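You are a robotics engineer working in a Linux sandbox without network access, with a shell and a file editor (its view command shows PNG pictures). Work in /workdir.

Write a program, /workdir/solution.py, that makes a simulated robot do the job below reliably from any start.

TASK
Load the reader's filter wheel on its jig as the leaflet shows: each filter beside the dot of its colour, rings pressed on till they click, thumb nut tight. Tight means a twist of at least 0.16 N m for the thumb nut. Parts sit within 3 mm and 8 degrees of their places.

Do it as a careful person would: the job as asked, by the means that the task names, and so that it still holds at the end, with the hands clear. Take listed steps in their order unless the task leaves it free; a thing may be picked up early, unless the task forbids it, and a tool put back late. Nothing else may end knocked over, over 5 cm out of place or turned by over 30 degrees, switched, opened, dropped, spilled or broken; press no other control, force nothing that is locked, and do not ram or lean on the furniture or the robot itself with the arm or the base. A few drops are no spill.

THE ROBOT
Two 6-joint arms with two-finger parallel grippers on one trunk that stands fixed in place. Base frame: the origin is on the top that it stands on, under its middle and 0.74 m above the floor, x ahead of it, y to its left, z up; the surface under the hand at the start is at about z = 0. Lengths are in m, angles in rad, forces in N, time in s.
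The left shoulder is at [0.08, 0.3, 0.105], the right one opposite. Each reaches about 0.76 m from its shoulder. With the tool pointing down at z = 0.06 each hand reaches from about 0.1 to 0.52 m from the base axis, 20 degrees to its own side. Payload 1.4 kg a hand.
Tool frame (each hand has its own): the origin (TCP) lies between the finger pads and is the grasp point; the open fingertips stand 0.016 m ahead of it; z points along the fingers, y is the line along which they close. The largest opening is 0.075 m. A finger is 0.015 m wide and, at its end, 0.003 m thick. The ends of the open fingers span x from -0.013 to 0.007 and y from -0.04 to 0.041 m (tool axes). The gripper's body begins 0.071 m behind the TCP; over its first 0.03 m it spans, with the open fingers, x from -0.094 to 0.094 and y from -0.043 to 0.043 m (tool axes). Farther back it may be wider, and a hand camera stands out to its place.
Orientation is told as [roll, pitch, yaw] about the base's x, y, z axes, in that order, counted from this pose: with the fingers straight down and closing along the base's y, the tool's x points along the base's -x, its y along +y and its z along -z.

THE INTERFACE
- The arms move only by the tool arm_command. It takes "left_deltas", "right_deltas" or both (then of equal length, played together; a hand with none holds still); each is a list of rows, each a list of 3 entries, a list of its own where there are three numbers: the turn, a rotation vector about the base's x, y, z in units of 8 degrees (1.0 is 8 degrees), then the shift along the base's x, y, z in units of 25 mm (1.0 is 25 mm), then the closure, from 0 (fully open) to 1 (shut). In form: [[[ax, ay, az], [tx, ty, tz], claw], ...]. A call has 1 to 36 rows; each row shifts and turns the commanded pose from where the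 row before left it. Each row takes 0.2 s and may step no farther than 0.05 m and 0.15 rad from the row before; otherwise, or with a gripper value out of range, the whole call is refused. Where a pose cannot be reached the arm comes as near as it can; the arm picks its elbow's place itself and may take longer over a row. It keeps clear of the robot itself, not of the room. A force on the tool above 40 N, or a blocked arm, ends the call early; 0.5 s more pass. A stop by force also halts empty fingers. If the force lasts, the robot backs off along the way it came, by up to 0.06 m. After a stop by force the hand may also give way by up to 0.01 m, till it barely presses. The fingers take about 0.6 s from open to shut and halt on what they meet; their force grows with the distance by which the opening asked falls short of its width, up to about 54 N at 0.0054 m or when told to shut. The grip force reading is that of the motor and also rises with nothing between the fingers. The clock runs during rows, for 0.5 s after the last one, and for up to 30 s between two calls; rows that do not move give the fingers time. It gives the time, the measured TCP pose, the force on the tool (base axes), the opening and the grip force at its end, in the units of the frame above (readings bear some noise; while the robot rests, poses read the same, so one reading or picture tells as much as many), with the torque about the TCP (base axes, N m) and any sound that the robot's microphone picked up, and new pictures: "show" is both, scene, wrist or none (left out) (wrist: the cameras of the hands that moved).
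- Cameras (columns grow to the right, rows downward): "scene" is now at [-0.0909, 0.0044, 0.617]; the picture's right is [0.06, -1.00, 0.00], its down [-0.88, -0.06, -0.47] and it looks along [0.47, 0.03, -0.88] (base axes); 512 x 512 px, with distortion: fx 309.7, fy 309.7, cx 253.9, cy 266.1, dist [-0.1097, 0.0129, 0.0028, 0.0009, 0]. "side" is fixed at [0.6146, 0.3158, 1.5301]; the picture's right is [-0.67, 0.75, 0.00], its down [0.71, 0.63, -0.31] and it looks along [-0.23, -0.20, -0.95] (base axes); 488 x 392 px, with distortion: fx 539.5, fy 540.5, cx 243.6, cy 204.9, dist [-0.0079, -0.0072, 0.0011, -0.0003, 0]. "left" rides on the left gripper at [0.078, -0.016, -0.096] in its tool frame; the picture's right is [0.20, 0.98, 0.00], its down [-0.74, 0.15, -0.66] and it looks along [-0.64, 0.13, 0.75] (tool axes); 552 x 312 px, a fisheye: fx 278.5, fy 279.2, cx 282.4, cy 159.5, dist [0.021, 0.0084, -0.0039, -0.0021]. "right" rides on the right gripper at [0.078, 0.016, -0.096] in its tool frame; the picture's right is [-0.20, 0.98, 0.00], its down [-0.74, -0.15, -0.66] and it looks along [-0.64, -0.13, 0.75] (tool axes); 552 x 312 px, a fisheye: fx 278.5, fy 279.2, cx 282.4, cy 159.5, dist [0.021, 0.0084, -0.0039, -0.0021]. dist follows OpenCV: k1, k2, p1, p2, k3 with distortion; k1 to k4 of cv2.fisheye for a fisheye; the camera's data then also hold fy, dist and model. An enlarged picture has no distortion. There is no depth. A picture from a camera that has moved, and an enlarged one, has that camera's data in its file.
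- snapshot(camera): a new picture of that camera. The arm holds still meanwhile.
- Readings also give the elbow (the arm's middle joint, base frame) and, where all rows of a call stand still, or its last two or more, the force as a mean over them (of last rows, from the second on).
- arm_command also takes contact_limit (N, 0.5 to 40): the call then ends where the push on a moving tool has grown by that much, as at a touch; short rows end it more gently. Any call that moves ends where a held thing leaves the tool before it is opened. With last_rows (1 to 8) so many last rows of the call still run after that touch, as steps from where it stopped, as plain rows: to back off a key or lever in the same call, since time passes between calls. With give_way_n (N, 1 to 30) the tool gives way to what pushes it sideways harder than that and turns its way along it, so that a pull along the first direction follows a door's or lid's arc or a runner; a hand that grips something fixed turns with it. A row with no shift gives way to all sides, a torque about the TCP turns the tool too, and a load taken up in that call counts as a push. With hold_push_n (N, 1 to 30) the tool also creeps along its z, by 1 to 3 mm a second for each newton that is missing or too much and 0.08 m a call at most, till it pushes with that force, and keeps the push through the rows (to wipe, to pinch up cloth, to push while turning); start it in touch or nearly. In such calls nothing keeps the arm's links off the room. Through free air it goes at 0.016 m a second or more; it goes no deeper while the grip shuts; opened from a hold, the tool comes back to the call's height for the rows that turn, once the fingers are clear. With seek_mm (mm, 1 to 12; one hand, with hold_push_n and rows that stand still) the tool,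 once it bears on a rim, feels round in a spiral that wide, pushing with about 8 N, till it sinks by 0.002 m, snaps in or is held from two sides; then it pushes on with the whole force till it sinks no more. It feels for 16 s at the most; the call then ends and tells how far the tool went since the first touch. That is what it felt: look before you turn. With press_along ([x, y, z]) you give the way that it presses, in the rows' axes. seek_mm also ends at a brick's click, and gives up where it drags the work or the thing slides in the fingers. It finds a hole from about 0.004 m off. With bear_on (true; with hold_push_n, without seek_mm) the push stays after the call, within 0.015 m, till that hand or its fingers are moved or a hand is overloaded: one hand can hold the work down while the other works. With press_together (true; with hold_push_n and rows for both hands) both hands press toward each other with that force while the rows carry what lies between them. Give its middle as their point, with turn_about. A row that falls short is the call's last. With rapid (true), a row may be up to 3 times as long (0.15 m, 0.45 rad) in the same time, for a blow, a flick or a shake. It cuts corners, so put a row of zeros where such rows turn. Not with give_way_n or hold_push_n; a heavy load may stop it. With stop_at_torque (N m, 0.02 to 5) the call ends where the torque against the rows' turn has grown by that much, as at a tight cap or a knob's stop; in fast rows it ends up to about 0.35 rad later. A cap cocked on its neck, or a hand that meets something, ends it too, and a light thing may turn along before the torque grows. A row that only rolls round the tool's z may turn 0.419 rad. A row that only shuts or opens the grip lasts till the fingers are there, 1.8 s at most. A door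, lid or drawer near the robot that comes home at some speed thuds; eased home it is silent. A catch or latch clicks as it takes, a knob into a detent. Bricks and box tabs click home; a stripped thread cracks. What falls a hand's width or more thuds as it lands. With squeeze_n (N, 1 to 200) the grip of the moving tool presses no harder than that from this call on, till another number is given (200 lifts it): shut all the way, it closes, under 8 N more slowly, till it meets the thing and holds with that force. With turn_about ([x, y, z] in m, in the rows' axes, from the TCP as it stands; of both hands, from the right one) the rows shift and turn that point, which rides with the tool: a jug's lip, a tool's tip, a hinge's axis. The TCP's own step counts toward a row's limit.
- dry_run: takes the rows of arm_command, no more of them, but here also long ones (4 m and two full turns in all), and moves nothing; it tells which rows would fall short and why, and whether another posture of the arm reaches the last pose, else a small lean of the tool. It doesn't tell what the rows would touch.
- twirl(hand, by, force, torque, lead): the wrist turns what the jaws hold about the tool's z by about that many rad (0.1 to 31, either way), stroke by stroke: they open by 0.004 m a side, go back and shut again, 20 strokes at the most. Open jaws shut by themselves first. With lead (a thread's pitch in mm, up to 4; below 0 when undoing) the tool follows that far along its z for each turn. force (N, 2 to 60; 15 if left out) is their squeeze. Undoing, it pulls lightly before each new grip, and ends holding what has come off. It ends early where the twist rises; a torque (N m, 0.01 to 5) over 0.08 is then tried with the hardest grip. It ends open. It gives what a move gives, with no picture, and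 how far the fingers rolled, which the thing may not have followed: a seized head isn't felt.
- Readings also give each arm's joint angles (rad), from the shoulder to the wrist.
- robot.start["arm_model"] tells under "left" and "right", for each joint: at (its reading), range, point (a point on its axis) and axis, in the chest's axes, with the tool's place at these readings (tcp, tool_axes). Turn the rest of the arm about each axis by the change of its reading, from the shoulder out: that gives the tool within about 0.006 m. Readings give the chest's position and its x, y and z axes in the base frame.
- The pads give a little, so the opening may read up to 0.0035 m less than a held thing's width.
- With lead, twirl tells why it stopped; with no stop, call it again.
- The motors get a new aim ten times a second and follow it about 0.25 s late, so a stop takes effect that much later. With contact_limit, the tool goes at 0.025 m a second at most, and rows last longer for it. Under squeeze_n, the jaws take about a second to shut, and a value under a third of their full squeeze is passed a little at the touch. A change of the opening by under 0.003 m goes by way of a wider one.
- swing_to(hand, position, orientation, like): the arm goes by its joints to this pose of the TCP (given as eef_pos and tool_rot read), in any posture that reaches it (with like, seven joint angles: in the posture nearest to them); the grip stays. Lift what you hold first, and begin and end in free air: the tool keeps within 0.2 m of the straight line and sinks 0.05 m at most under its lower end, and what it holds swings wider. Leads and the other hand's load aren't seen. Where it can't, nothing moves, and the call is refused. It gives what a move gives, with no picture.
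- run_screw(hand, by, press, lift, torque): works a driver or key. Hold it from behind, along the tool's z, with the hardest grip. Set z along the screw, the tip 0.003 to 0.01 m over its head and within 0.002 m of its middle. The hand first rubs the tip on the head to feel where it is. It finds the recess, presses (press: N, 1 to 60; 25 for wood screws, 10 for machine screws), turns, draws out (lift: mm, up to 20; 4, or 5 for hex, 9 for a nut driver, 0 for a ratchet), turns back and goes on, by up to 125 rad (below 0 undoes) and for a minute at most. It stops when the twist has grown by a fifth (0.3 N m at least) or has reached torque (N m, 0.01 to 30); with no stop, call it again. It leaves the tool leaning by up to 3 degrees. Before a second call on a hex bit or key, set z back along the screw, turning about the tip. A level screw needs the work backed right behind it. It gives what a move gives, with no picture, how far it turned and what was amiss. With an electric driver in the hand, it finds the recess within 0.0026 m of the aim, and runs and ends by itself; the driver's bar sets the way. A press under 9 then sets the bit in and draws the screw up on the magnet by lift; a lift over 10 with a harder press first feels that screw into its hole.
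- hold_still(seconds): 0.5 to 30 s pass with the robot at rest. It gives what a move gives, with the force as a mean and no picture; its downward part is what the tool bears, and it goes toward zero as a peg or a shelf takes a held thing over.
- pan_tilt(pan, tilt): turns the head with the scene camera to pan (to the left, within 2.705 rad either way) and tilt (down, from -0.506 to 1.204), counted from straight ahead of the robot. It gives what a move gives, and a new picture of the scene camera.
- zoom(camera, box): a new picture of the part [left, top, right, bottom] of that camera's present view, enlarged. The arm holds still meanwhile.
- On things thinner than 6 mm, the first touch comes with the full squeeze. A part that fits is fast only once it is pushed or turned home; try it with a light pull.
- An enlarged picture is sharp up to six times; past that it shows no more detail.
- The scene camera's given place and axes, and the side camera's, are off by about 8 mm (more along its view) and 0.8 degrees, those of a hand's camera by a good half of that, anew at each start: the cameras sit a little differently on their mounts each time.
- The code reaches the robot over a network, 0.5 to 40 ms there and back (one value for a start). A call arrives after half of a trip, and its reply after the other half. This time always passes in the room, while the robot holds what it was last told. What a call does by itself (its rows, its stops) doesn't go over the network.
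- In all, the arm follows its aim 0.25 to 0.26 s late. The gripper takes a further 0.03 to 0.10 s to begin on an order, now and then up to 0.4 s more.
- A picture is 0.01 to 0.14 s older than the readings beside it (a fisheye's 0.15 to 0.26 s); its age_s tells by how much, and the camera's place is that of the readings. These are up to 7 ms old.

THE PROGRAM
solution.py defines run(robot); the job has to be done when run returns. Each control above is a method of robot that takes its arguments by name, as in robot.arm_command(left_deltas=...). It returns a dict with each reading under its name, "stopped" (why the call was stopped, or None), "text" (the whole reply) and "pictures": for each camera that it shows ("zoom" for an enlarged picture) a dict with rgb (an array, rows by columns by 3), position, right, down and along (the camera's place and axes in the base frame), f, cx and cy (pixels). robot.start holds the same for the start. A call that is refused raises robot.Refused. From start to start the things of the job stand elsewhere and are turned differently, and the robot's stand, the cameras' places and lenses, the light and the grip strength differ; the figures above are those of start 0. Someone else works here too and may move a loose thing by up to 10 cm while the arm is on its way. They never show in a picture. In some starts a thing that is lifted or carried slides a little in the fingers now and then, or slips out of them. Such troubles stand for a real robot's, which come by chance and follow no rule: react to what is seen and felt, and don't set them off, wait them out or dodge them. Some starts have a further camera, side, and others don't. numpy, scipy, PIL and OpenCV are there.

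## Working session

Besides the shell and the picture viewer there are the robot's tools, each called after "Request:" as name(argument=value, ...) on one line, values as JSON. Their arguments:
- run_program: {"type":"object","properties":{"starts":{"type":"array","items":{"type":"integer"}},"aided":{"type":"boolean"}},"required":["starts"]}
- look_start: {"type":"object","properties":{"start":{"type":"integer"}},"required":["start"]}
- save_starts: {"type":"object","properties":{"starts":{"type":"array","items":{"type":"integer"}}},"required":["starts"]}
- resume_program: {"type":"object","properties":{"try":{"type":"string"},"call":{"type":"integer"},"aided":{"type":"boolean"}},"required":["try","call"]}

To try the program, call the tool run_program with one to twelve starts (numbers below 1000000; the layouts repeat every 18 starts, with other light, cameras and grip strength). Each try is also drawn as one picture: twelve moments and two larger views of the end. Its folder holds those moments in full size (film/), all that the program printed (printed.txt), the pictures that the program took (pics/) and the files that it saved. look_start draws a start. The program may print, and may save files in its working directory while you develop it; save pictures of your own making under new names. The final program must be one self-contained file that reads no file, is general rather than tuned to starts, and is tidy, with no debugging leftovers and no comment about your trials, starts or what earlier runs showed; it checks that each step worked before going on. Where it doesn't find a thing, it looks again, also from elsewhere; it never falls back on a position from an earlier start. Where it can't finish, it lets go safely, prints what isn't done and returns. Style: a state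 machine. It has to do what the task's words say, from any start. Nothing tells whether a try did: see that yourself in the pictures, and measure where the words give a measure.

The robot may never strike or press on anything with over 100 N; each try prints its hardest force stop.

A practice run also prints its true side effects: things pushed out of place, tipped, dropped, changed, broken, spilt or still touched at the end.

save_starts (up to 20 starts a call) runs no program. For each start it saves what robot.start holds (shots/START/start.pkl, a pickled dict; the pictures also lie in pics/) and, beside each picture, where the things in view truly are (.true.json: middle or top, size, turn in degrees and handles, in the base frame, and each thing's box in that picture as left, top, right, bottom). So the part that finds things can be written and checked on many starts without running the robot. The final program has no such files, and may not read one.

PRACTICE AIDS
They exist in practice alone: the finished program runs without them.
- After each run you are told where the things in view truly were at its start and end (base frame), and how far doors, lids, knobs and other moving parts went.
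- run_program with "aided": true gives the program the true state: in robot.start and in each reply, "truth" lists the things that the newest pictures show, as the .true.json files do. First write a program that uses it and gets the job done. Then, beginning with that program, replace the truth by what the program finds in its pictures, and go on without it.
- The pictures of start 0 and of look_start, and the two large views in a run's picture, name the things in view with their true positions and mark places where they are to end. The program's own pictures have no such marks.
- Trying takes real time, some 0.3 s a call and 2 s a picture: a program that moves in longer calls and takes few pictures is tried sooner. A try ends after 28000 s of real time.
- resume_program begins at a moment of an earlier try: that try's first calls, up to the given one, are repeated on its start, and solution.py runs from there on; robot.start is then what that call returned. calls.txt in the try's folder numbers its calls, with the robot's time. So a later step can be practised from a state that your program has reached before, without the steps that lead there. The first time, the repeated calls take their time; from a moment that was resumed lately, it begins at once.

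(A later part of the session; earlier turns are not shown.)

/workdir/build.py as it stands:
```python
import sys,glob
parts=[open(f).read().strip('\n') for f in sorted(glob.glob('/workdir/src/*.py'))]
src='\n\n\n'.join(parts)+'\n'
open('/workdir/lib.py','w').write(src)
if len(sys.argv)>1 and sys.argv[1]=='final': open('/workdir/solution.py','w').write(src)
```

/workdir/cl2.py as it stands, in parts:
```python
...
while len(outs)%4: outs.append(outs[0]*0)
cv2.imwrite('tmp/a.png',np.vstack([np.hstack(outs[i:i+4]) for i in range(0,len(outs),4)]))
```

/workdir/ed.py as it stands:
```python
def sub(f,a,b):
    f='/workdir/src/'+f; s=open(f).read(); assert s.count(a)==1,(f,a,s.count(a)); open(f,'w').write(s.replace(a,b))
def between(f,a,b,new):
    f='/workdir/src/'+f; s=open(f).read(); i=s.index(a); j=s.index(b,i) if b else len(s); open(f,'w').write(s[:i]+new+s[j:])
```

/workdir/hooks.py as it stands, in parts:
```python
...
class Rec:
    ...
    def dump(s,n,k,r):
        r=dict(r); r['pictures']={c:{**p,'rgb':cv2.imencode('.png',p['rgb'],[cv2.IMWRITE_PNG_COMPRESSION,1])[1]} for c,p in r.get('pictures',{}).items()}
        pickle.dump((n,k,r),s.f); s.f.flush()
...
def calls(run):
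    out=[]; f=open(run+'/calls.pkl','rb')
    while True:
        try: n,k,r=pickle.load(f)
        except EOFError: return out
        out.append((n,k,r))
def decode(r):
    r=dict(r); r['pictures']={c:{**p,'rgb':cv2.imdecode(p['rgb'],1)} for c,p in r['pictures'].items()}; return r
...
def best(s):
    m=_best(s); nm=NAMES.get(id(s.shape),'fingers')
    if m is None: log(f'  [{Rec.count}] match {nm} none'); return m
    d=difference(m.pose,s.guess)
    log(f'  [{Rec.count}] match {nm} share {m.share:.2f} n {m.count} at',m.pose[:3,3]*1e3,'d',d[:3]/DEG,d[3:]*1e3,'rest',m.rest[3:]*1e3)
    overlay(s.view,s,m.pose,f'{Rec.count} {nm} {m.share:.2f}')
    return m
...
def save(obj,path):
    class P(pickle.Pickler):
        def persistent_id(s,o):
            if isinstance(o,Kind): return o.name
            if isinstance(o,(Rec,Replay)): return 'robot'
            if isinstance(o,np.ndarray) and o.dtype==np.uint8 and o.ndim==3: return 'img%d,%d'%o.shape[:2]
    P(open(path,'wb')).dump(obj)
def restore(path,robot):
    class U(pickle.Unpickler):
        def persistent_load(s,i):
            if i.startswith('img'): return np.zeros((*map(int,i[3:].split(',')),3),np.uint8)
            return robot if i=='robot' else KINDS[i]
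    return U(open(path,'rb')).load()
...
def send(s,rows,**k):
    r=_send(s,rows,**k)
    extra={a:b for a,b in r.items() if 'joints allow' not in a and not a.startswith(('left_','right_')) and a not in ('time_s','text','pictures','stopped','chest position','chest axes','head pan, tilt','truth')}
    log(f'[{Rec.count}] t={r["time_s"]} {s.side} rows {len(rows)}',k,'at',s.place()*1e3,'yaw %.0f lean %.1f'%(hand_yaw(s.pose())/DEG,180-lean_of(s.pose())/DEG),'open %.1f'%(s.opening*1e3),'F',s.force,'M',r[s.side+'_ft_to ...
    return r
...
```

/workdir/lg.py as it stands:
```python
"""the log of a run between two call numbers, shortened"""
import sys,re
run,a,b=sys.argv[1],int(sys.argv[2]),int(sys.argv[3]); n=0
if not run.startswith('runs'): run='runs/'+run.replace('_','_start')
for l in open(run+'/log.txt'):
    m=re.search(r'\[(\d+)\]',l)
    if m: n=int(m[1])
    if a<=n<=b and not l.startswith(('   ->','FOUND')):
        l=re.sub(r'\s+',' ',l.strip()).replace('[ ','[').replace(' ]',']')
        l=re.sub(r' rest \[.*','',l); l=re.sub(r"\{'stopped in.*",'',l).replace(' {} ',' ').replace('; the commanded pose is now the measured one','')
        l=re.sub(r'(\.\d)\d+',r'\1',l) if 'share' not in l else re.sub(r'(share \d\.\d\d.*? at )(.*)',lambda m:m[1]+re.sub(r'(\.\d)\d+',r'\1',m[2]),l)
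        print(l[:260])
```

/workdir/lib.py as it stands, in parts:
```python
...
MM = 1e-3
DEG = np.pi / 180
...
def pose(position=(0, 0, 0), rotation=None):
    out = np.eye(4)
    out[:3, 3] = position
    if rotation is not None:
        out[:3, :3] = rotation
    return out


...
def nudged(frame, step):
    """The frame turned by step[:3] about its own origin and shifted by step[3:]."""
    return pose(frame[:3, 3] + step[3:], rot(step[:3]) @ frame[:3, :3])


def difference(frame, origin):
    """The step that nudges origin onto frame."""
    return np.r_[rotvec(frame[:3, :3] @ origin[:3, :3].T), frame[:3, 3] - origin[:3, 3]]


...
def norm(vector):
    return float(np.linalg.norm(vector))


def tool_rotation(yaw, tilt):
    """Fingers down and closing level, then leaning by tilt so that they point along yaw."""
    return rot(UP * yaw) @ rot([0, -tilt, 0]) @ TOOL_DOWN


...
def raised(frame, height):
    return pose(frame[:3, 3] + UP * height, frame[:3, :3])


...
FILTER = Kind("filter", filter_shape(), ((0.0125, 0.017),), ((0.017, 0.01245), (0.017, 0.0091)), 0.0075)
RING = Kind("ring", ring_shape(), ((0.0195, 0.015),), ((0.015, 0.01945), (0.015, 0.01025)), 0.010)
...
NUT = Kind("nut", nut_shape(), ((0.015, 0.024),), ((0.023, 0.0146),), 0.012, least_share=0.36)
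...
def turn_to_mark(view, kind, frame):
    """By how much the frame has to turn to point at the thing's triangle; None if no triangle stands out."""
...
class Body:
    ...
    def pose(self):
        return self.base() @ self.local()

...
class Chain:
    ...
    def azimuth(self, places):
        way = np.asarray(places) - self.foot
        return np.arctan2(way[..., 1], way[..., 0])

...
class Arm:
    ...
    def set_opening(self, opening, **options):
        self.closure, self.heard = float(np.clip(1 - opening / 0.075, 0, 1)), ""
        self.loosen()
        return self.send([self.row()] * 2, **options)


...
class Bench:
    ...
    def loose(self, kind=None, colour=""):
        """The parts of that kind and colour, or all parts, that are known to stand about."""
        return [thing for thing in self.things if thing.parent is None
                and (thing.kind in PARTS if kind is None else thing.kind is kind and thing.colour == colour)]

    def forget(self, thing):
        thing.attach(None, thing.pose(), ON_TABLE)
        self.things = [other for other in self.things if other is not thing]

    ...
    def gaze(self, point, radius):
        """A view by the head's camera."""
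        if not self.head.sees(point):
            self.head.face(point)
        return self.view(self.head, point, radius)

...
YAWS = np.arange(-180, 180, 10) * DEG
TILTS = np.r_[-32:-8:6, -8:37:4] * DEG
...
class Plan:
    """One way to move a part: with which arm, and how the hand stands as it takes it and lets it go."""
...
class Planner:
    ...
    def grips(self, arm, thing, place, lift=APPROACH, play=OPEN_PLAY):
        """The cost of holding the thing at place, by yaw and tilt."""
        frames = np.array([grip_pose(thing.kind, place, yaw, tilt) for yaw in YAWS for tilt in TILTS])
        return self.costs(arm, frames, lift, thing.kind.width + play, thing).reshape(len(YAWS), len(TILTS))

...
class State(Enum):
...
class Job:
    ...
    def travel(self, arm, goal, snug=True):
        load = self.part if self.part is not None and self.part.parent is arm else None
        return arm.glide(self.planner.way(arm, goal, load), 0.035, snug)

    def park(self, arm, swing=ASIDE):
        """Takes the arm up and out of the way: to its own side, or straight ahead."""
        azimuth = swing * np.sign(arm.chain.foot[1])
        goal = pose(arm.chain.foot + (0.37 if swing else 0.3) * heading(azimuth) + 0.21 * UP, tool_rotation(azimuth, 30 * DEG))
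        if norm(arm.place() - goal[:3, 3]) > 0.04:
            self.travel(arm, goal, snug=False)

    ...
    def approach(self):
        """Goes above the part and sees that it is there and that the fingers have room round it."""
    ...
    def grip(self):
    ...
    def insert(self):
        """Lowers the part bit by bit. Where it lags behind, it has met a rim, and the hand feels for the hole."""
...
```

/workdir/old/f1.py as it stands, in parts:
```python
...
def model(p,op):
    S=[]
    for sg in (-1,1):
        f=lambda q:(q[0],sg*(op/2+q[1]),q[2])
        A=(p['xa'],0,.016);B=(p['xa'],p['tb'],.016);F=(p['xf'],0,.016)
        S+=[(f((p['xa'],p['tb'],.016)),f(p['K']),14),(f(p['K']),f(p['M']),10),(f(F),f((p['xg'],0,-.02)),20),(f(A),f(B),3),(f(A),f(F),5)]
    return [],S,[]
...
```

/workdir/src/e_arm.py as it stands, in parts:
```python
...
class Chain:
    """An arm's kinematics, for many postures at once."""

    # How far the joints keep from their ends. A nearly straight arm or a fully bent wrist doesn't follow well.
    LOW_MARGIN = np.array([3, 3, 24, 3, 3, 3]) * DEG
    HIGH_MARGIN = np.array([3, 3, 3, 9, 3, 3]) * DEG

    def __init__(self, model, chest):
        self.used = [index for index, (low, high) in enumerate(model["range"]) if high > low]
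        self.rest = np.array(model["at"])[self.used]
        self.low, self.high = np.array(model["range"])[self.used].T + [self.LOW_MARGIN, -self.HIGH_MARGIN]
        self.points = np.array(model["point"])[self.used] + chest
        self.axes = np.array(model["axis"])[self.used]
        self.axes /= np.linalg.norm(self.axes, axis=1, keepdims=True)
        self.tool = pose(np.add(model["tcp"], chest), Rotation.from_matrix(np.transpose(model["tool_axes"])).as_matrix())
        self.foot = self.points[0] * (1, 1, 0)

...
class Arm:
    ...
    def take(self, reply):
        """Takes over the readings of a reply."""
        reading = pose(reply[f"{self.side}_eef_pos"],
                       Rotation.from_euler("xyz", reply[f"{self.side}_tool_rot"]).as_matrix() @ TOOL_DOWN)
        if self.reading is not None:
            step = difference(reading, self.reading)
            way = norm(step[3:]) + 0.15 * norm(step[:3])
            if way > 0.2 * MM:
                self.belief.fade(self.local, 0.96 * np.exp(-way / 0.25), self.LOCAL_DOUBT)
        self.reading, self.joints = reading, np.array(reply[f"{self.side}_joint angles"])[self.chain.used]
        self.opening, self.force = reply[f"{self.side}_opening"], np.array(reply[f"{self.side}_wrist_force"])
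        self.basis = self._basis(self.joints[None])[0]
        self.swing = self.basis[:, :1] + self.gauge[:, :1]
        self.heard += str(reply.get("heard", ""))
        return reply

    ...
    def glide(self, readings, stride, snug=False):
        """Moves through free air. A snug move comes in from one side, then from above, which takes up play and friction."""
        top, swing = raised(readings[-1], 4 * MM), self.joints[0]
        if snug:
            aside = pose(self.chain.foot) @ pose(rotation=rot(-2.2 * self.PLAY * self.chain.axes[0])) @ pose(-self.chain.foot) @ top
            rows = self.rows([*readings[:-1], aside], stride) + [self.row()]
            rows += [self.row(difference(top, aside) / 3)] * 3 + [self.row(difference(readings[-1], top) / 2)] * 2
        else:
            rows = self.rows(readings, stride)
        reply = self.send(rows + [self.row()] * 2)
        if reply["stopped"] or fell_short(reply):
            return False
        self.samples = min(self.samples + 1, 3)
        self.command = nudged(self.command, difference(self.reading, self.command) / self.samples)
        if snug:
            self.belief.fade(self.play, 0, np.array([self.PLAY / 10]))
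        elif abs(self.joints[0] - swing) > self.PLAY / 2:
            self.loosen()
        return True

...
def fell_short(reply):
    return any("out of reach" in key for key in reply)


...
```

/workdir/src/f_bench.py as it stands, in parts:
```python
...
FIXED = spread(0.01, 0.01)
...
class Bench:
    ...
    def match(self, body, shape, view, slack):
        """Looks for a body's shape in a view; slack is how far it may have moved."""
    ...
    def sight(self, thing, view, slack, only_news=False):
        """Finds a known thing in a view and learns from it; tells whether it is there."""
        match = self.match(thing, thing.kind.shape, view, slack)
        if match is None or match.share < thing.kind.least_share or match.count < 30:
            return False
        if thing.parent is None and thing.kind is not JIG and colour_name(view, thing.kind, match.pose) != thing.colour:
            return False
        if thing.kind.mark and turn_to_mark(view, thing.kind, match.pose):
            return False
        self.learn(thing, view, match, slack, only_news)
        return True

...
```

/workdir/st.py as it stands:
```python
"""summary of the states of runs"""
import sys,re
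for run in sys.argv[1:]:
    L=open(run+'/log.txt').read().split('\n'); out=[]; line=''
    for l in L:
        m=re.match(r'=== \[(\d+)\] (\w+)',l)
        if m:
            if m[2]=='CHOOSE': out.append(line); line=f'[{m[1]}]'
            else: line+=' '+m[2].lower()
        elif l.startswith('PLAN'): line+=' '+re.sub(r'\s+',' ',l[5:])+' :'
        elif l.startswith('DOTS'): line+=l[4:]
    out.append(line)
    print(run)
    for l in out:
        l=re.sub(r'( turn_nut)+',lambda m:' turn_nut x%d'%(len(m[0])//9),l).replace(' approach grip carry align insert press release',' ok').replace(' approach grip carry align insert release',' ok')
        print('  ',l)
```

View /workdir/runs/032_start4/film/09_689s.png

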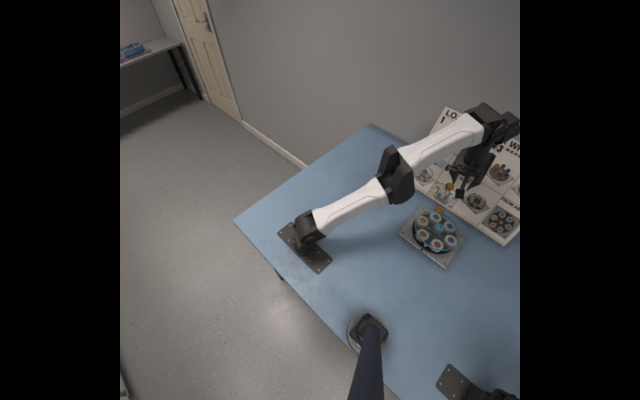

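```bash
cd /workdir && cat > j3.py <<'E'
from hooks import *
import glob,sys
for run in sys.argv[1:]:
    c=calls(run); j=restore(run+'/job.pkl',None)
    for a in j.bench.arms:
        off=j.bench.belief.mean[a.block]/np.r_[[DEG]*12,[MM]*3]
        R=[(np.array(r[a.side+'_joint angles'])/DEG,np.linalg.norm(r[a.side+'_ft_torque'][:2]),n) for n,(k,_,r) in enumerate(c) if k=='arm_command' and a.side+'_deltas' in _]
        R.sort(key=lambda x:-x[0][4])
        print(run[5:],a.side[0],np.round(off[:10],1),[(n,round(float(q[4]),1),round(float(q[5])),round(float(t),2)) for q,t,n in R[:4]])
E
python3 j3.py runs/032_start*
```

```text
032_start1 l [-0.7 -0.7 -0.   2.  -1.1 -2.9  0.6  0.5  1.9  3.8] [(422, 79.2, 91, 0.02), (460, 79.2, 91, 0.05), (387, 78.9, 91, 0.02), (457, 78.5, 91, 0.0)]
032_start1 r [-0.1 -0.6 -0.7  1.2  1.3 -1.   0.4  0.3  1.6  4.3] [(417, 79.1, 88, 0.04), (382, 79.0, 89, 0.0), (452, 78.4, 89, 0.04), (295, 75.7, 54, 0.04)]
032_start2 l [-0.1 -0.6  0.2 -2.1 -0.5  2.3  0.7  0.4  1.8  2.8] [(39, 79.0, 77, 0.01), (382, 79.0, 91, 0.04), (336, 78.9, 89, 0.04), (347, 78.9, 91, 0.04)]
032_start2 r [ 0.3 -0.6 -0.3 -3.9  0.8  1.4  0.6  0.3  2.   4. ] [(342, 78.9, 89, 0.04), (412, 78.9, 89, 0.02), (377, 78.8, 89, 0.02), (82, 77.9, 89, 0.06)]
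032_start4 l [-0.6 -0.4 -0.5  8.4 -1.1  1.2  0.9  0.3  2.   3.6] [(352, 78.3, 76, 0.07), (351, 77.6, 76, 0.38), (389, 77.4, 75, 0.07), (353, 77.3, 76, 0.6)]
032_start4 r [-0.5 -0.2 -0.2 -0.7 -0.8  2.3  0.5  0.4  1.8  5.6] [(140, 76.1, 97, 0.06), (157, 76.1, 127, 0.02), (60, 75.6, 90, 0.02), (121, 71.4, 106, 0.03)]
032_start5 l [ 0.1 -0.6 -0.5  0.1  0.7  5.4  0.6  0.4  1.8  3.5] [(27, 79.0, 89, 0.05), (358, 78.2, 61, 0.16), (341, 78.1, 61, 0.45), (359, 78.0, 61, 0.05)]
032_start5 r [ 0.1  0.1 -0.9 -0.2 -0.1  7.1  0.5  0.3  1.8  4.2] [(60, 78.0, 89, 0.04), (122, 75.9, 96, 0.02), (201, 73.9, 90, 0.02), (123, 73.8, 97, 0.02)]
032_start6 l [-0.2 -0.9 -0.1 -0.  -0.5 -0.6  0.6  0.4  1.7  3.9] [(435, 79.3, 90, 0.04), (351, 79.0, 90, 0.06), (432, 79.0, 90, 0.03), (434, 79.0, 90, 0.03)]
032_start6 r [-0.3 -0.4 -0.3  1.8 -1.  -1.9  0.5  0.3  1.7  4.5] [(357, 79.6, 91, 0.01), (392, 79.4, 91, 0.05), (427, 78.9, 91, 0.06), (59, 77.8, 89, 0.01)]
032_start7 l [-0.4 -0.2 -0.4  2.1 -1.8 -1.6  0.6  0.4  2.   5.4] [(27, 79.2, 89, 0.04), (199, 77.6, 91, 0.02), (347, 75.7, 71, 0.38), (371, 75.3, 71, 0.13)]
032_start7 r [ 0.4 -0.2 -0.7 -1.3  1.2 -4.7  0.5  0.3  1.8  4. ] [(59, 78.8, 89, 0.04), (299, 69.4, 82, 0.01), (70, 69.1, 87, 0.02), (187, 69.0, 87, 0.01)]
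```

```bash
cd /workdir && ls runs/032_start6/pics | tail -40 | tr '\n' ' '; sed -n 326,362p runs/032_start6/calls.txt | cut -c1-150
```

```text
441_zoom.json 441_zoom.png 442_zoom.json 442_zoom.png 443_zoom.json 443_zoom.png 444_zoom.json 444_zoom.png 445_scene.json 445_scene.png 446_zoom.json 446_zoom.png 449_scene.json 449_scene.png 450_zoom.json 450_zoom.png 451_zoom.json 451_zoom.png 452_zoom.json 452_zoom.png 453_zoom.json 453_zoom.png 454_zoom.json 454_zoom.png 455_scene.json 455_scene.png 456_zoom.json 456_zoom.png 459_zoom.json 459_zoom.png 461_zoom.json 461_zoom.png 465_zoom.json 465_zoom.png 467_zoom.json 467_zoom.png 471_zoom.json 471_zoom.png 473_zoom.json 473_zoom.png 326 629.5 s arm_command
327 630.7 s arm_command
328 632.6 s arm_command
329 640.2 s arm_command
330 640.2 s zoom
331 641.9 s pan_tilt
332 641.9 s zoom
333 642.2 s zoom
334 642.5 s zoom
335 642.8 s zoom
336 644.8 s pan_tilt
337 644.8 s zoom
338 651.4 s arm_command
339 658.0 s arm_command
340 659.6 s pan_tilt
341 659.6 s zoom
342 660.0 s zoom
343 660.2 s zoom
344 660.5 s zoom
345 660.8 s zoom
346 662.7 s pan_tilt
347 662.8 s zoom
348 669.7 s arm_command
349 672.8 s arm_command
350 672.8 s zoom
351 675.8 s arm_command
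352 675.8 s zoom
353 683.8 s arm_command
354 686.1 s arm_command
355 692.9 s arm_command
356 692.9 s zoom
357 695.9 s arm_command
358 696.0 s zoom
359 703.6 s arm_command
360 710.0 s arm_command
361 710.0 s zoom
362 713.2 s arm_command
```

```bash
cd /workdir && ls runs/032_start6/pics | grep png | awk -F_ '$1>=335 && $1<=400' | tr '\n' ' '; cat mont.py; cat > pic.py <<'E'
"""montage of the pictures of some calls of a run"""
from hooks import *
import sys
run='runs/'+sys.argv[1].replace('_','_start'); c=calls(run); size=int(sys.argv[2]); ims=[]
for n in map(int,sys.argv[3:]):
    p=list(decode(c[n][2])['pictures'].values())[0]; im=p['rgb'][:,:,::-1]; s=size/max(im.shape[:2]); im=cv2.resize(im,None,fx=s,fy=s,interpolation=cv2.INTER_AREA)
    o=np.zeros((size,size,3),np.uint8); o[:im.shape[0],:im.shape[1]]=im[:size,:size]; cv2.putText(o,str(n),(4,20),0,.7,(0,255,255),2); ims.append(o)
cols=max(1,min(len(ims),1500//size)); ims+=[ims[0]*0]*(-len(ims)%cols)
cv2.imwrite('tmp/a.png',np.vstack([np.hstack(ims[i:i+cols]) for i in range(0,len(ims),cols)]))
E
python3 pic.py 032_6 700 330 335 350 356
```

```text
335_zoom.png 337_zoom.png 342_zoom.png 344_zoom.png 346_zoom.png 350_zoom.png 353_zoom.png 356_zoom.png 358_zoom.png 362_zoom.png 367_zoom.png 368_scene.png 369_zoom.png 370_zoom.png 371_zoom.png 372_zoom.png 373_scene.png 374_zoom.png 377_scene.png 378_zoom.png 379_zoom.png 380_zoom.png 381_zoom.png 382_zoom.png 383_scene.png 384_zoom.png 387_zoom.png 389_zoom.png 393_zoom.png 395_zoom.png 399_zoom.png import sys, cv2, numpy as np
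def mont(ims, cols, out, scale=1.0, labels=None):
    ims=[cv2.imread(i) if isinstance(i,str) else i for i in ims]
    h=max(i.shape[0] for i in ims); w=max(i.shape[1] for i in ims)
    rows=(len(ims)+cols-1)//cols
    M=np.zeros((rows*h,cols*w,3),np.uint8)
    for k,i in enumerate(ims):
        y,x=(k//cols)*h,(k%cols)*w
        M[y:y+i.shape[0],x:x+i.shape[1]]=i
        if labels: cv2.putText(M,str(labels[k]),(x+4,y+16),0,0.55,(0,255,255),1,cv2.LINE_AA)
    if scale!=1: M=cv2.resize(M,None,fx=scale,fy=scale,interpolation=cv2.INTER_AREA if scale<1 else cv2.INTER_CUBIC)
    cv2.imwrite(out,M)
if __name__=='__main__':
    import os
    mont(sys.argv[4:],int(sys.argv[2]),sys.argv[1],float(sys.argv[3]),[os.path.basename(a)[:-4] for a in sys.argv[4:]])
```

View /workdir/tmp/a.png

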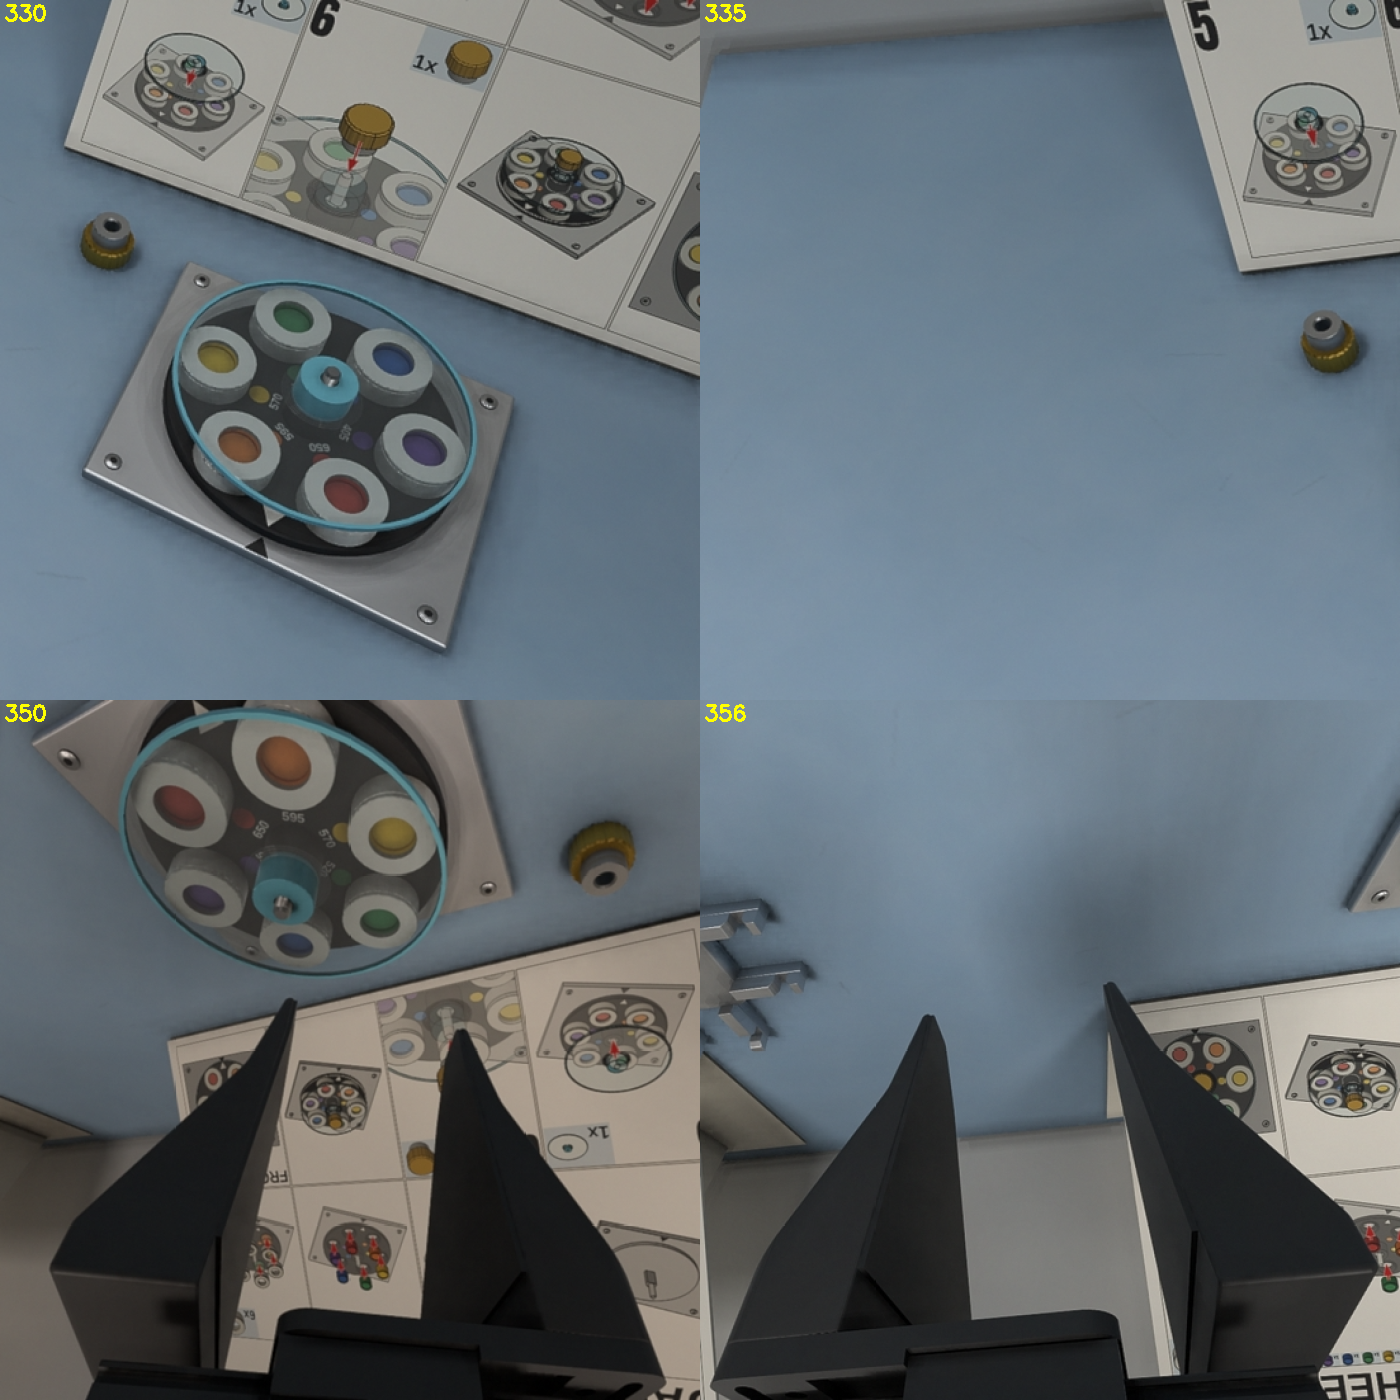

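```bash
cd /workdir && python3 lg.py 032_1 240 246 | cut -c1-200;  python3 lg.py 032_1 294 322 | cut -c1-170
```

```text
[240] match wheel share 0.84 n 108 at [387.7 19.8 14.8] d [0.0 0.1 0.1] [-1.4 1.0 0.1]
[240] match ring share 0.93 n 141 at [389.5 70.9 22.4] d [0.0 -0.2 0.] [0.1 0.1 -0.1]
OFFSET [0.0 0.0 -0.0]
=== [240] CHOOSE
PLAN ring at pocket 3 <- ring [395.8 -214.5 0.1] right cost 0.9 tilt 16 pick 10 put 20 cpu 4.0
=== [240] APPROACH ring at pocket 3
[241] t=493.1 right rows 28 at [372.3 -218.7 89.3] yaw 10 lean 15.5 open 51.9 F [-1.8 -0.3 -0.5] M [-0.0, 0.0, 0.0]
[242] match ring share 0.98 n 188 at [396.0 -214.0 -0.3] d [-0. -0.1 0.0] [0.2 0.5 -0.4]
[242] match ring share 0.98 n 188 at [395.9 -214.4 -0.] d [-0.0 -0.1 0.0] [0.0 0.0 -0.1]
[243] t=496.5 right rows 13 at [391.6 -215.9 48.3] yaw 10 lean 15.9 open 51.9 F [-0.1 -0.1 0.9] M [0.0, 0.0, -0.0]
[244] match ring share 0.02 n 4 at [410.7 -231.8 0.3] d [0.0 0.0 -0.0] [14.9 -17.3 0.1]
[244] match ring share 0.01 n 2 at [409.3 -231.4 1.9] d [0.0 0.1 -0.0] [13.5 -16.9 1.7]
=== [244] RECOVER ring at pocket 3
[245] t=497.8 right rows 2 at [391.4 -215.2 48.3] yaw 10 lean 15.9 open 51.9 F [1.6 -0.6 1.1] M [0.0, 0.0, -0.0]
[246] t=499.8 right rows 7 at [380.1 -216.7 85.7] yaw 10 lean 16.0 open 51.9 F [0.8 0. -1.2] M [-0.0, -0.0, -0.0]
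=== [246] SEARCH
[294] match wheel share 0.70 n 71 at [388.2 19.9 15.5] d [0.2 -0.1 0.3] [-0.7 1.2 0.9]
[294] match ring share 0.90 n 137 at [389.1 -33.0 21.9] d [-0.0 -0.8 -0.] [0.4 0.2 -0.7]
OFFSET [0.0 0.1 -0.2]
=== [294] CHOOSE
PLAN ring at pocket 4 <- ring [597.1 -244.5 -0.0] right cost 2.4 tilt 36 pick 60 put 70 cpu 1.1
=== [294] APPROACH ring at pocket 4
[296] t=600.3 right rows 50 at [568.0 -296.7 87.7] yaw 59 lean 34.7 open 51.6 F [4.5 -0.9 1.8] M [0.0, 0.0, -0.0]
[297] match ring share 0.96 n 186 at [594.4 -243.2 -2.0] d [-0.3 0.4 0.3] [-2.6 1.2 -2.]
[297] match ring share 0.96 n 186 at [596.9 -244.4 0.0] d [-0.1 -0.2 -0.5] [-0.0 0.0 -0.0]
[298] t=603.7 right rows 13 at [592.7 -251.1 49.2] yaw 60 lean 36.1 open 51.6 F [2.5 -0.7 0.5] M [-0.0, 0.0, 0.0]
[299] match ring share 0.63 n 121 at [596.1 -244.7 0.0] d [0.1 0.2 0.4] [-0.8 -0.2 0.0]
[299] match ring share 0.62 n 120 at [596.1 -244.7 0.0] d [0.1 0.2 0.1] [-0.8 -0.2 0.0]
=== [299] GRIP ring at pocket 4
[300] t=605.7 right rows 6 at [592.0 -248.7 22.7] yaw 60 lean 36.5 open 51.6 F [1. 0. 2.] M [0.1, -0.0, 0.0]
[301] t=606.9 right rows 3 at [592.5 -249.3 22.5] yaw 60 lean 36.6 open 51.6 F [-4.9 -0.3 1.7] M [0.1, -0.0, 0.0]
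[302] t=608.0 right rows 3 at [593.2 -249.5 21.4] yaw 60 lean 36.2 open 51.6 F [-4.7 -0.6 1.4] M [0.1, -0.1, 0.0]
[303] t=609.5 right rows 2 at [592.5 -249.1 19.1] yaw 60 lean 36.1 open 37.7 F [3.2 -0.2 0.1] M [0.0, 0.0, 0.0]
[304] t=611.3 right rows 6 at [593.4 -248.4 43.9] yaw 60 lean 35.8 open 37.7 F [2.1 -0.8 -0.5] M [0.0, -0.0, 0.0]
[305] match ring share 0.68 n 100 at [596.3 -243.4 25.6] d [-0.6 0.8 -0.2] [-0.2 -0.2 0.8]
=== [305] CARRY ring at pocket 4
[306] t=618.2 right rows 30 at [430.8 38.0 70.4] yaw 70 lean 36.2 open 37.7 F [1.3 -0.6 0.9] M [0.0, 0.0, 0.0]
=== [306] ALIGN ring at pocket 4
[307] match ring share 0.71 n 102 at [433.3 42.6 52.] d [0.4 0.1 -0.1] [-0.2 -0.5 -0.0]
[307] match wheel share 0.79 n 88 at [391.2 17.2 13.1] d [-0.6 0.3 -0.7] [2.2 -1.4 -1.5]
[307] match wheel share 0.78 n 87 at [391.2 17.2 13.0] d [-0.6 0.3 -0.7] [2.2 -1.4 -1.5]
OFF True [-0.5 -1.2 29.4] lean 0.6 held [5.8 0.0 18.4]
[308] t=621.8 right rows 10 at [432.4 35.8 75.3] yaw 70 lean 36.0 open 37.7 F [-0.1 0.7 1.2] M [0.0, 0.0, 0.0]
[309] match ring share 0.75 n 108 at [434.2 41.0 56.9] d [0.4 0.1 -0.1] [-0.3 -0.5 -0.0]
[309] match wheel share 0.77 n 82 at [391.5 16.6 13.2] d [-0.5 0.5 -0.5] [2.5 -2.0 -1.3]
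[309] match wheel share 0.77 n 81 at [391.5 16.6 13.2] d [-0.5 0.5 -0.5] [2.5 -2.0 -1.3]
OFF True [0.3 -2.8 34.4] lean 0.8 held [5.8 0.0 18.4]
[310] t=625.6 right rows 10 at [432.3 34.8 80.1] yaw 70 lean 35.8 open 37.7 F [0.5 0.7 0.8] M [-0.0, 0.0, 0.0]
[311] match ring share 0.76 n 109 at [434.0 39.9 61.7] d [0.4 0.1 -0.1] [-0.3 -0.6 0.0]
[311] match wheel share 0.76 n 77 at [391.4 16.7 13.2] d [-0.6 0.4 -0.6] [2.4 -1.9 -1.3]
[311] match wheel share 0.74 n 75 at [391.4 16.7 13.2] d [-0.6 0.4 -0.6] [2.4 -1.9 -1.3]
OFF True [0.1 -3.9 39.1] lean 1.0 held [5.8 0.0 18.4]
[312] t=629.5 right rows 10 at [432.1 34.1 83.8] yaw 70 lean 35.7 open 37.7 F [1.1 0.7 0.5] M [-0.0, 0.0, 0.0]
[313] match ring share 0.73 n 105 at [433.8 39.4 65.4] d [0.4 0.0 -0.1] [-0.2 -0.4 -0.0]
[313] match wheel share 0.83 n 77 at [391.4 16.7 12.9] d [-0.6 0.3 -0.6] [2.4 -1.9 -1.7]
[313] match wheel share 0.82 n 76 at [391.4 16.7 12.8] d [-0.7 0.2 -0.7] [2.4 -1.9 -1.7]
OFF True [-0.0 -4.5 42.8] lean 1.1 held [5.8 0.0 18.4]
[314] t=633.1 right rows 10 at [432.0 35.3 89.0] yaw 70 lean 35.7 open 37.7 F [-0.2 0.1 -0.1] M [0.0, -0.0, -0.0]
[315] match ring share 0.74 n 106 at [433.7 40.4 70.6] d [0.4 0.1 -0.1] [-0.3 -0.5 -0.]
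[315] match wheel share 0.83 n 67 at [391.3 17.3 12.6] d [-0.6 0.2 -0.7] [2.3 -1.3 -2.]
[315] match wheel share 0.81 n 65 at [391.3 17.4 12.5] d [-0.5 0.1 -0.8] [2.3 -1.2 -2.1]
OFF True [-0.1 -3.3 48.1] lean 1.1 held [5.8 0.0 18.4]
[316] t=636.8 right rows 10 at [432.2 34.6 92.4] yaw 70 lean 35.4 open 37.7 F [-0.4 -0.8 -0.3] M [0.0, 0.0, 0.0]
[317] match ring share 0.72 n 104 at [433.9 39.6 73.9] d [0.4 0.0 -0.1] [-0.3 -0.5 0.0]
[317] match wheel share 0.78 n 61 at [391.6 17.5 12.5] d [-0.6 0.2 -0.8] [2.6 -1.1 -2.0]
[317] match wheel share 0.77 n 60 at [391.6 17.6 12.4] d [-0.6 0.2 -0.9] [2.6 -1.0 -2.1]
OFF True [0.0 -4.1 51.3] lean 1.4 held [5.8 0.0 18.4]
[318] t=640.5 right rows 10 at [431.8 34.2 97.2] yaw 70 lean 35.5 open 37.7 F [0.8 0.6 0.9] M [-0.0, -0.0, 0.0]
[319] match ring share 0.79 n 114 at [433.4 39.1 78.8] d [0.4 0.1 -0.1] [-0.4 -0.7 0.0]
[319] match wheel share 0.78 n 58 at [391.1 17.6 12.2] d [-0.5 0.1 -1.0] [2.1 -1.0 -2.4]
[319] match wheel share 0.78 n 57 at [391.2 17.8 12.0] d [-0.5 0.1 -1.1] [2.2 -0.8 -2.5]
OFF True [-0.3 -4.5 56.2] lean 1.3 held [5.8 0.0 18.4]
OFFSET [-0.3 -4.5 56.2]
=== [319] SET_DOWN ring at pocket 4
[320] t=648.8 right rows 32 at [314.6 -143.2 46.3] yaw 30 lean 36.8 open 37.7 F [1.4 0.9 -0.2] M [0.0, 0.0, -0.0]
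[321] match ring share 0.63 n 92 at [319.3 -140.2 28.1] d [0.4 -0.4 -0.1] [-0.7 -0.2 0.1]
[321] match ring share 0.64 n 93 at [319.3 -140.2 28.1] d [0.4 -0.4 -0.1] [-0.7 -0.2 0.1]
[322] t=650.8 right rows 5 at [315.3 -143.2 24.5] yaw 30 lean 36.9 open 37.7 F [-0.6 -0.3 1.8] M [-0.0, 0.0, -0.0]
```

```bash
cd /workdir && python3 - <<'E'
from ed import *
sub('f_bench.py','        if thing.kind.mark and turn_to_mark(view, thing.kind, match.pose):','        if thing.kind.mark and slack is not FIXED and turn_to_mark(view, thing.kind, match.pose):')
sub('e_arm.py','''    # How far the joints keep from their ends. A nearly straight arm or a fully bent wrist doesn't follow well.
    LOW_MARGIN = np.array([3, 3, 24, 3, 3, 3]) * DEG
    HIGH_MARGIN = np.array([3, 3, 3, 9, 3, 3]) * DEG
''','''    # How far the joints keep from their ends. A nearly straight arm doesn't follow well.
    LOW_MARGIN = np.array([3, 3, 24, 3, 3, 3]) * DEG
    HIGH_MARGIN = 3 * DEG
    WRIST, MOST_BEND = 3, 78 * DEG      # the wrist's true angle beyond which the hand meets the forearm
''')
sub('e_arm.py','''np.array(model["range"])[self.used].T + [self.LOW_MARGIN, -self.HIGH_MARGIN]
''','''np.array(model["range"])[self.used].T
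        self.low, self.high = self.low + self.LOW_MARGIN, self.high - self.HIGH_MARGIN
''')
sub('e_arm.py','''        self.heard += str''','''        self.chain.high[Chain.WRIST] = Chain.MOST_BEND - max(self.belief.mean[self.block][Chain.WRIST], 0)
        self.heard += str''')
sub('e_arm.py','''        if reply["stopped"] or fell_short(reply):
            return False
        self.samples''','''        lag = difference(self.reading, self.command)
        if reply["stopped"] or fell_short(reply) or norm(lag[3:]) > 0.022 or norm(lag[:3]) > 5 * DEG:
            return False
        self.samples''')
sub('e_arm.py','''nudged(self.command, difference(self.reading, self.command) / self.samples)''','''nudged(self.command, lag / self.samples)''')
s=open('hooks.py').read()
s=s.replace("""'open %.1f'%(s.opening*1e3),""","""'open %.1f'%(s.opening*1e3),'lag %.1f %.1f'%(norm(difference(s.reading,s.command)[3:])*1e3,norm(difference(s.reading,s.command)[:3])/DEG),""")
s=s.replace("'head pan, tilt','truth')","'head pan, tilt','truth','stops so far')")
open('hooks.py','w').write(s)
E
python3 build.py; python3 - <<'E'
import sys; sys.path.insert(0,'/workdir')
from hooks import *
c=calls('/workdir/runs/032_start6'); print(c[326][2]['text'][:900]); print(c[326][1])
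E
```

```text
time_s: 629.5
left_eef_pos: [0.3902, 0.1571, 0.1377]
left_tool_rot: [-0.014, -0.368, -0.231]
left_wrist_force: [2.4, -2.3, 1.1]
left_ft_torque: [0.02, 0.04, 0.06]
left_opening: 0.0002
left_gripper_force: 45.5
left_joint angles: [0.412, 0.161, 0.0, 1.602, 1.012, 1.621, 0.168]
left_elbow: [0.1153, 0.2749, 0.3663]
right_eef_pos: [-0.0124, -0.6698, 0.2164]
right_tool_rot: [-0.01, -0.564, -1.768]
right_wrist_force: [-0.9, 0.2, -0.1]
right_ft_torque: [0.0, -0.03, -0.01]
right_opening: 0.0446
right_gripper_force: 0.1
right_joint angles: [-1.759, 0.094, 0.0, 1.415, 1.068, 1.585, 0.007]
right_elbow: [0.053, -0.3456, 0.3662]
left joints allow a turn about the tool's z of: [2.269, -1.92]
chest position: [0.0001, 0.0001, 0.1051]
chest axes: [[1.0, 0.0, 0.0], [0.0, 1.0, 0.0], [0.0, 0.0, 1.0]]
head pan, tilt: [0.555, 0.785]
stopped in row 10 (left hand): the held thing left the tool; the commanded pos
{'left_deltas': [[[0.0018004667325137926, 0.024916613179456364, 0.0014594564219072878], [-0.18835688820845187, 0.07395165997089781, 0.6160468284329573], 1.0], [[0.0002667533565253714, 0.0022444562224491365, -0.002539344991454575], [-0.21837393690923745, 0.08230517090137557, 0.648606267481262], 1.0], [[0.0002635525677562456, 0.00224344507854992, -0.0025391778657625945], [-0.25236566002594607, 0.09403255694606871, 0.6428170262224475], 1.0], [[0.0002603524981568709, 0.0022424316959800436, -0.002539009582609229], [-0.2862646209495412, 0.10567897640120893, 0.6349870956155856], 1.0], [[0.00025715314979595205, 0.0022414160750710136, -0.0025388401417804243], [-0.3199599586760504, 0.11720580861496188, 0.6251173477364547], 1.0], [[0.0008141203015835217, 0.10104253099560678, 0.305756751708164], [0.01154034356013467, -0.37968285135930313, 0.040040695483146704], 1.0], [[0.005987394471694515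, 0.0886328601936665, 0.3060320466129397], [0.006119745617241268, -0.3854922351861856, 0.03574663912106146], 1.0], [[0.010563029973372516, 0.07599735483837894, 0.30599508648298723], [0.00041957641767398357, -0.3907997988539824, 0.03119526070748946], 1.0], [[0.01452486040491568, 0.06316629533170018, 0.3056427488868011], [-0.005558890225698665, -0.3955831945517829, 0.026427992190521943], 1.0], [[0.017858266258157125, 0.05017111442199638, 0.3049722818127859], [-0.011811587346453045, -0.3998225776109665, 0.02148881818670456], 1.0], [[0.020550255482143072, 0.03704431605077988, 0.30398130764291076], [-0.018331892685707896, -0.4035009369707465, 0.016423779889255252], 1.0], [[0.022589539673430446, 0.02381938871821847, 0.3026678266535867], [-0.02511091818857336, -0.4066043735678815, 0.011280462622058618], 1.0], [[0.023966605527941272, 0.010530713610273907, 0.3010302200392519], [-0.032137843615756, -0.40912231995136716, 0.006107472403572567], 1.0], [[0.02467378120321319, -0.0027865322457941125, 0.2990672524547789], [-0.03940028581251642, -0.4110476955994413, 0.0009539069518338383], 1.0], [[0.024705297255360636, -0.016096477507742134, 0.29677807407341833], [-0.046884694408619865, -0.4123769937134303, -0.004131173426794588], 1.0], [[0.024057341831905565, -0.029362662414382755, 0.29416222215759114], [-0.054576764136355926, -0.4131102966552236, -0.009099269666823506], 1.0], [[0.022728109820278935, -0.04254814871820153, 0.2912196221404864], [-0.06246185356581613, -0.4132512186593096, -0.013902957191185283], 1.0], [[0.020717845671253357, -0.05561563330122719, 0.2879505882170081], [-0.07052539987077999, -0.41280677595499027, -0.018496383430463004], 1.0], [[0.01802887963794496, -0.06852756510206486, 0.284355823443265], [-0.07875331926536555, -0.4117871859559119, -0.02283574467081606], 1.0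], [[0.014665657193198029, -0.08124626496433474, 0.2804364193443708], [-0.08713238298751813, -0.4102055986777131, -0.02687973754136097], 1.0], [[0.010634761411672564, -0.0937340480006266, 0.27619385503105615], [-0.09565055915061293, -0.4080777650077416, -0.030589980750546086], 1.0], [[0.005944928127618845, -0.10595334805121698, 0.2716299958259963], [-0.10429731143111187, -0.4054216478390327, -0.03393140302427322], 1.0], [[-0.00015786337701052388, -0.0003239398336130562, 0.00043039149448279924], [0.23946531085192513, 0.07118917567210614, -0.5739343418694964], 1.0], [[5.625817651887561e-05, -0.000819307873937159, 0.0966038309726325], [0.3681793501674169, 0.273272680751601, -0.4180543087726418], 1.0], [[0.0, 0.0, 0.0], [0.0, 0.0, 0.0], 1.0], [[-1.310063823640387e-17, 6.0528522565811686e-18, -0.03208333333333329], [-0.050509485331258944, -0.05824891337761257, 0.0], 1.0], [[-1.310063823640387e-17, 6.0528522565811686e-18, -0.03208333333333329], [-0.050509485331258944, -0.05824891337761257, 0.0], 1.0], [[-1.310063823640387e-17, 6.0528522565811686e-18, -0.03208333333333329], [-0.050509485331258944, -0.05824891337761257, 0.0], 1.0], [[0.0, 0.0, 0.0], [0.0, 0.0, -0.08000000000000007], 1.0], [[0.0, 0.0, 0.0], [0.0, 0.0, -0.08000000000000007], 1.0], [[0.0, 0.0, 0.0], [0.0, 0.0, 0.0], 1.0], [[0.0, 0.0, 0.0], [0.0, 0.0, 0.0], 1.0]], 'show': 'none'}
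```

```bash
cd /workdir && python3 st.py runs/032_start6 | cut -c1-120; cat > drop.py <<'E'
"""development: making strays"""
from hooks import *
def fetch(job,part,tilt=None):
    pl=job.planner; best=None
    for arm in job.bench.arms:
        c=pl.grips(arm,part,part.place())+(1.2*abs(TILTS) if tilt is None else 3*abs(TILTS-tilt*DEG)); i,j=np.unravel_index(c.argmin(),c.shape)
        if best is None or c.min()<best.cost: best=Plan(c.min(),arm,TILTS[j],YAWS[i],YAWS[i])
    job.plan,job.part=best,part; job.step=next(s for s in job.waiting if s.kind is part.kind)
    assert job.approach() is State.GRIP; job.grip(); return best
def drop(job,place,tilt,twist=0):
    arm=job.arm; az=arm.chain.azimuth(np.array(place))+twist*DEG
    R=tool_rotation(az,tilt*DEG); goal=pose(place,R); job.travel(arm,goal,snug=False)
    arm.set_opening(0.06); job.bench.forget(job.part); job.travel(arm,raised(arm.pose(),.03),snug=False)
E
cat > solution.py <<'E'
import sys
sys.path.insert(0,'/workdir')
from drop import *
def run(robot):
    robot=Rec(robot); robot.n=Rec.count=118; job=restore('/workdir/runs/032_start6/ck118.pkl',robot); b=job.bench
    F=[t for t in b.loose() if t.kind is FILTER]; R=b.loose(RING); N=b.loose(NUT)
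    todo=[(F[0],(.2,0.0,.07),65),(F[1],(.27,0.1,.11),90),(R[0],(.2,-0.08,.07),70),(R[1],(.28,-0.05,.11),90),(N[0],(.27,0.2,.07),70),(R[2],(.37,-0.01,.11),60),(F[2],(.39,0.05,.10),55)]
    for part,place,tilt in todo:
        fetch(job,part,0); drop(job,place,tilt)
    for a in b.arms: job.park(a)
    save(job,f'ck{Rec.count}.pkl')
    for p in ((.22,-.04,0),(.27,.14,0),(.387,.02,.02)):
        b.gaze(np.array(p),.11); print(Rec.count)
E
ls runs/032_start6/ck*
```

```text
runs/032_start6
    survey
   [26] wheel <- wheel [255.89 218.67 0.07] left cost 0.96 tilt 16 pick -20 put -60 cpu 1.5 : ok
   [55] read_dots ['red', 'purple', 'blue', 'green', 'yellow', 'orange']
   [58] red filter at pocket 1 <- red filter [ 255.63 -149. -0.01] right cost 0.70 tilt 8 pick 40 put 50 cpu 9.3 : ok
   [80] purple filter at pocket 2 <- purple filter [209.79 -82.8 -0.09] right cost 0.73 tilt 8 pick 60 put 30 cpu 7.1 : 
   [103] blue filter at pocket 3 <- blue filter [292.47 -64.37 -0. ] right cost 0.84 tilt 12 pick 50 put 40 cpu 5.1 : ok
   [122] orange filter at pocket 6 <- orange filter [ 125.19 -182.46 -0.01] right cost 0.89 tilt 12 pick 30 put 50 cpu 2
   [139] yellow filter at pocket 5 <- yellow filter [ 208.51 -330.76 -0.02] right cost 0.97 tilt 16 pick -40 put 50 cpu 
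   [157] green filter at pocket 4 <- green filter [ 343.81 -373.61 -0.01] right cost 1.54 tilt 20 pick -40 put 40 cpu 0.
   [174] ring at pocket 1 <- ring [ 397.65 -185.25 -0.01] right cost 0.72 tilt 8 pick 20 put 50 cpu 5.8 : ok
   [193] ring at pocket 6 <- ring [ 326.91 -155.44 0.01] right cost 0.82 tilt 12 pick 30 put 50 cpu 6.4 : ok
   [211] ring at pocket 5 <- ring [ 411.73 -253.97 -0.01] right cost 0.87 tilt 16 pick 10 put 50 cpu 3.7 : ok
   [234] ring at pocket 2 <- ring [ 417.88 -120.57 -0. ] right cost 0.89 tilt 8 pick 30 put 10 cpu 3.7 : ok
   [255] ring at pocket 3 <- ring [ 500.65 -262.42 -0.01] right cost 0.95 tilt 16 pick 0 put 20 cpu 2.0 : ok
   [275] ring at pocket 4 <- ring [ 589.09 -292.94 -0.02] right cost 1.25 tilt 20 pick 0 put 70 cpu 0.9 : ok
   [295] cover <- cover [564.28 389.63 0.05] left cost 0.86 tilt 16 pick 10 put -40 cpu 1.6 : ok
   [317] nut <- nut [427.75 170.31 -0.01] left cost 1.43 tilt 24 pick -20 put 20 cpu 1.0 : approach grip carry recover s
   [363] search
   [398] search
   [433] finish
runs/032_start6/ck103.pkl
runs/032_start6/ck122.pkl
runs/032_start6/ck139.pkl
runs/032_start6/ck157.pkl
runs/032_start6/ck174.pkl
runs/032_start6/ck193.pkl
runs/032_start6/ck211.pkl
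runs/032_start6/ck234.pkl
runs/032_start6/ck255.pkl
runs/032_start6/ck26.pkl
runs/032_start6/ck275.pkl
runs/032_start6/ck295.pkl
runs/032_start6/ck317.pkl
runs/032_start6/ck363.pkl
runs/032_start6/ck398.pkl
runs/032_start6/ck433.pkl
runs/032_start6/ck55.pkl
runs/032_start6/ck58.pkl
runs/032_start6/ck80.pkl
```

```bash
cd /workdir && sed -i 's/118/122/g' solution.py && cat solution.py | head -6
```

```text
import sys
sys.path.insert(0,'/workdir')
from drop import *
def run(robot):
    robot=Rec(robot); robot.n=Rec.count=122; job=restore('/workdir/runs/032_start6/ck122.pkl',robot); b=job.bench
    F=[t for t in b.loose() if t.kind is FILTER]; R=b.loose(RING); N=b.loose(NUT)
```

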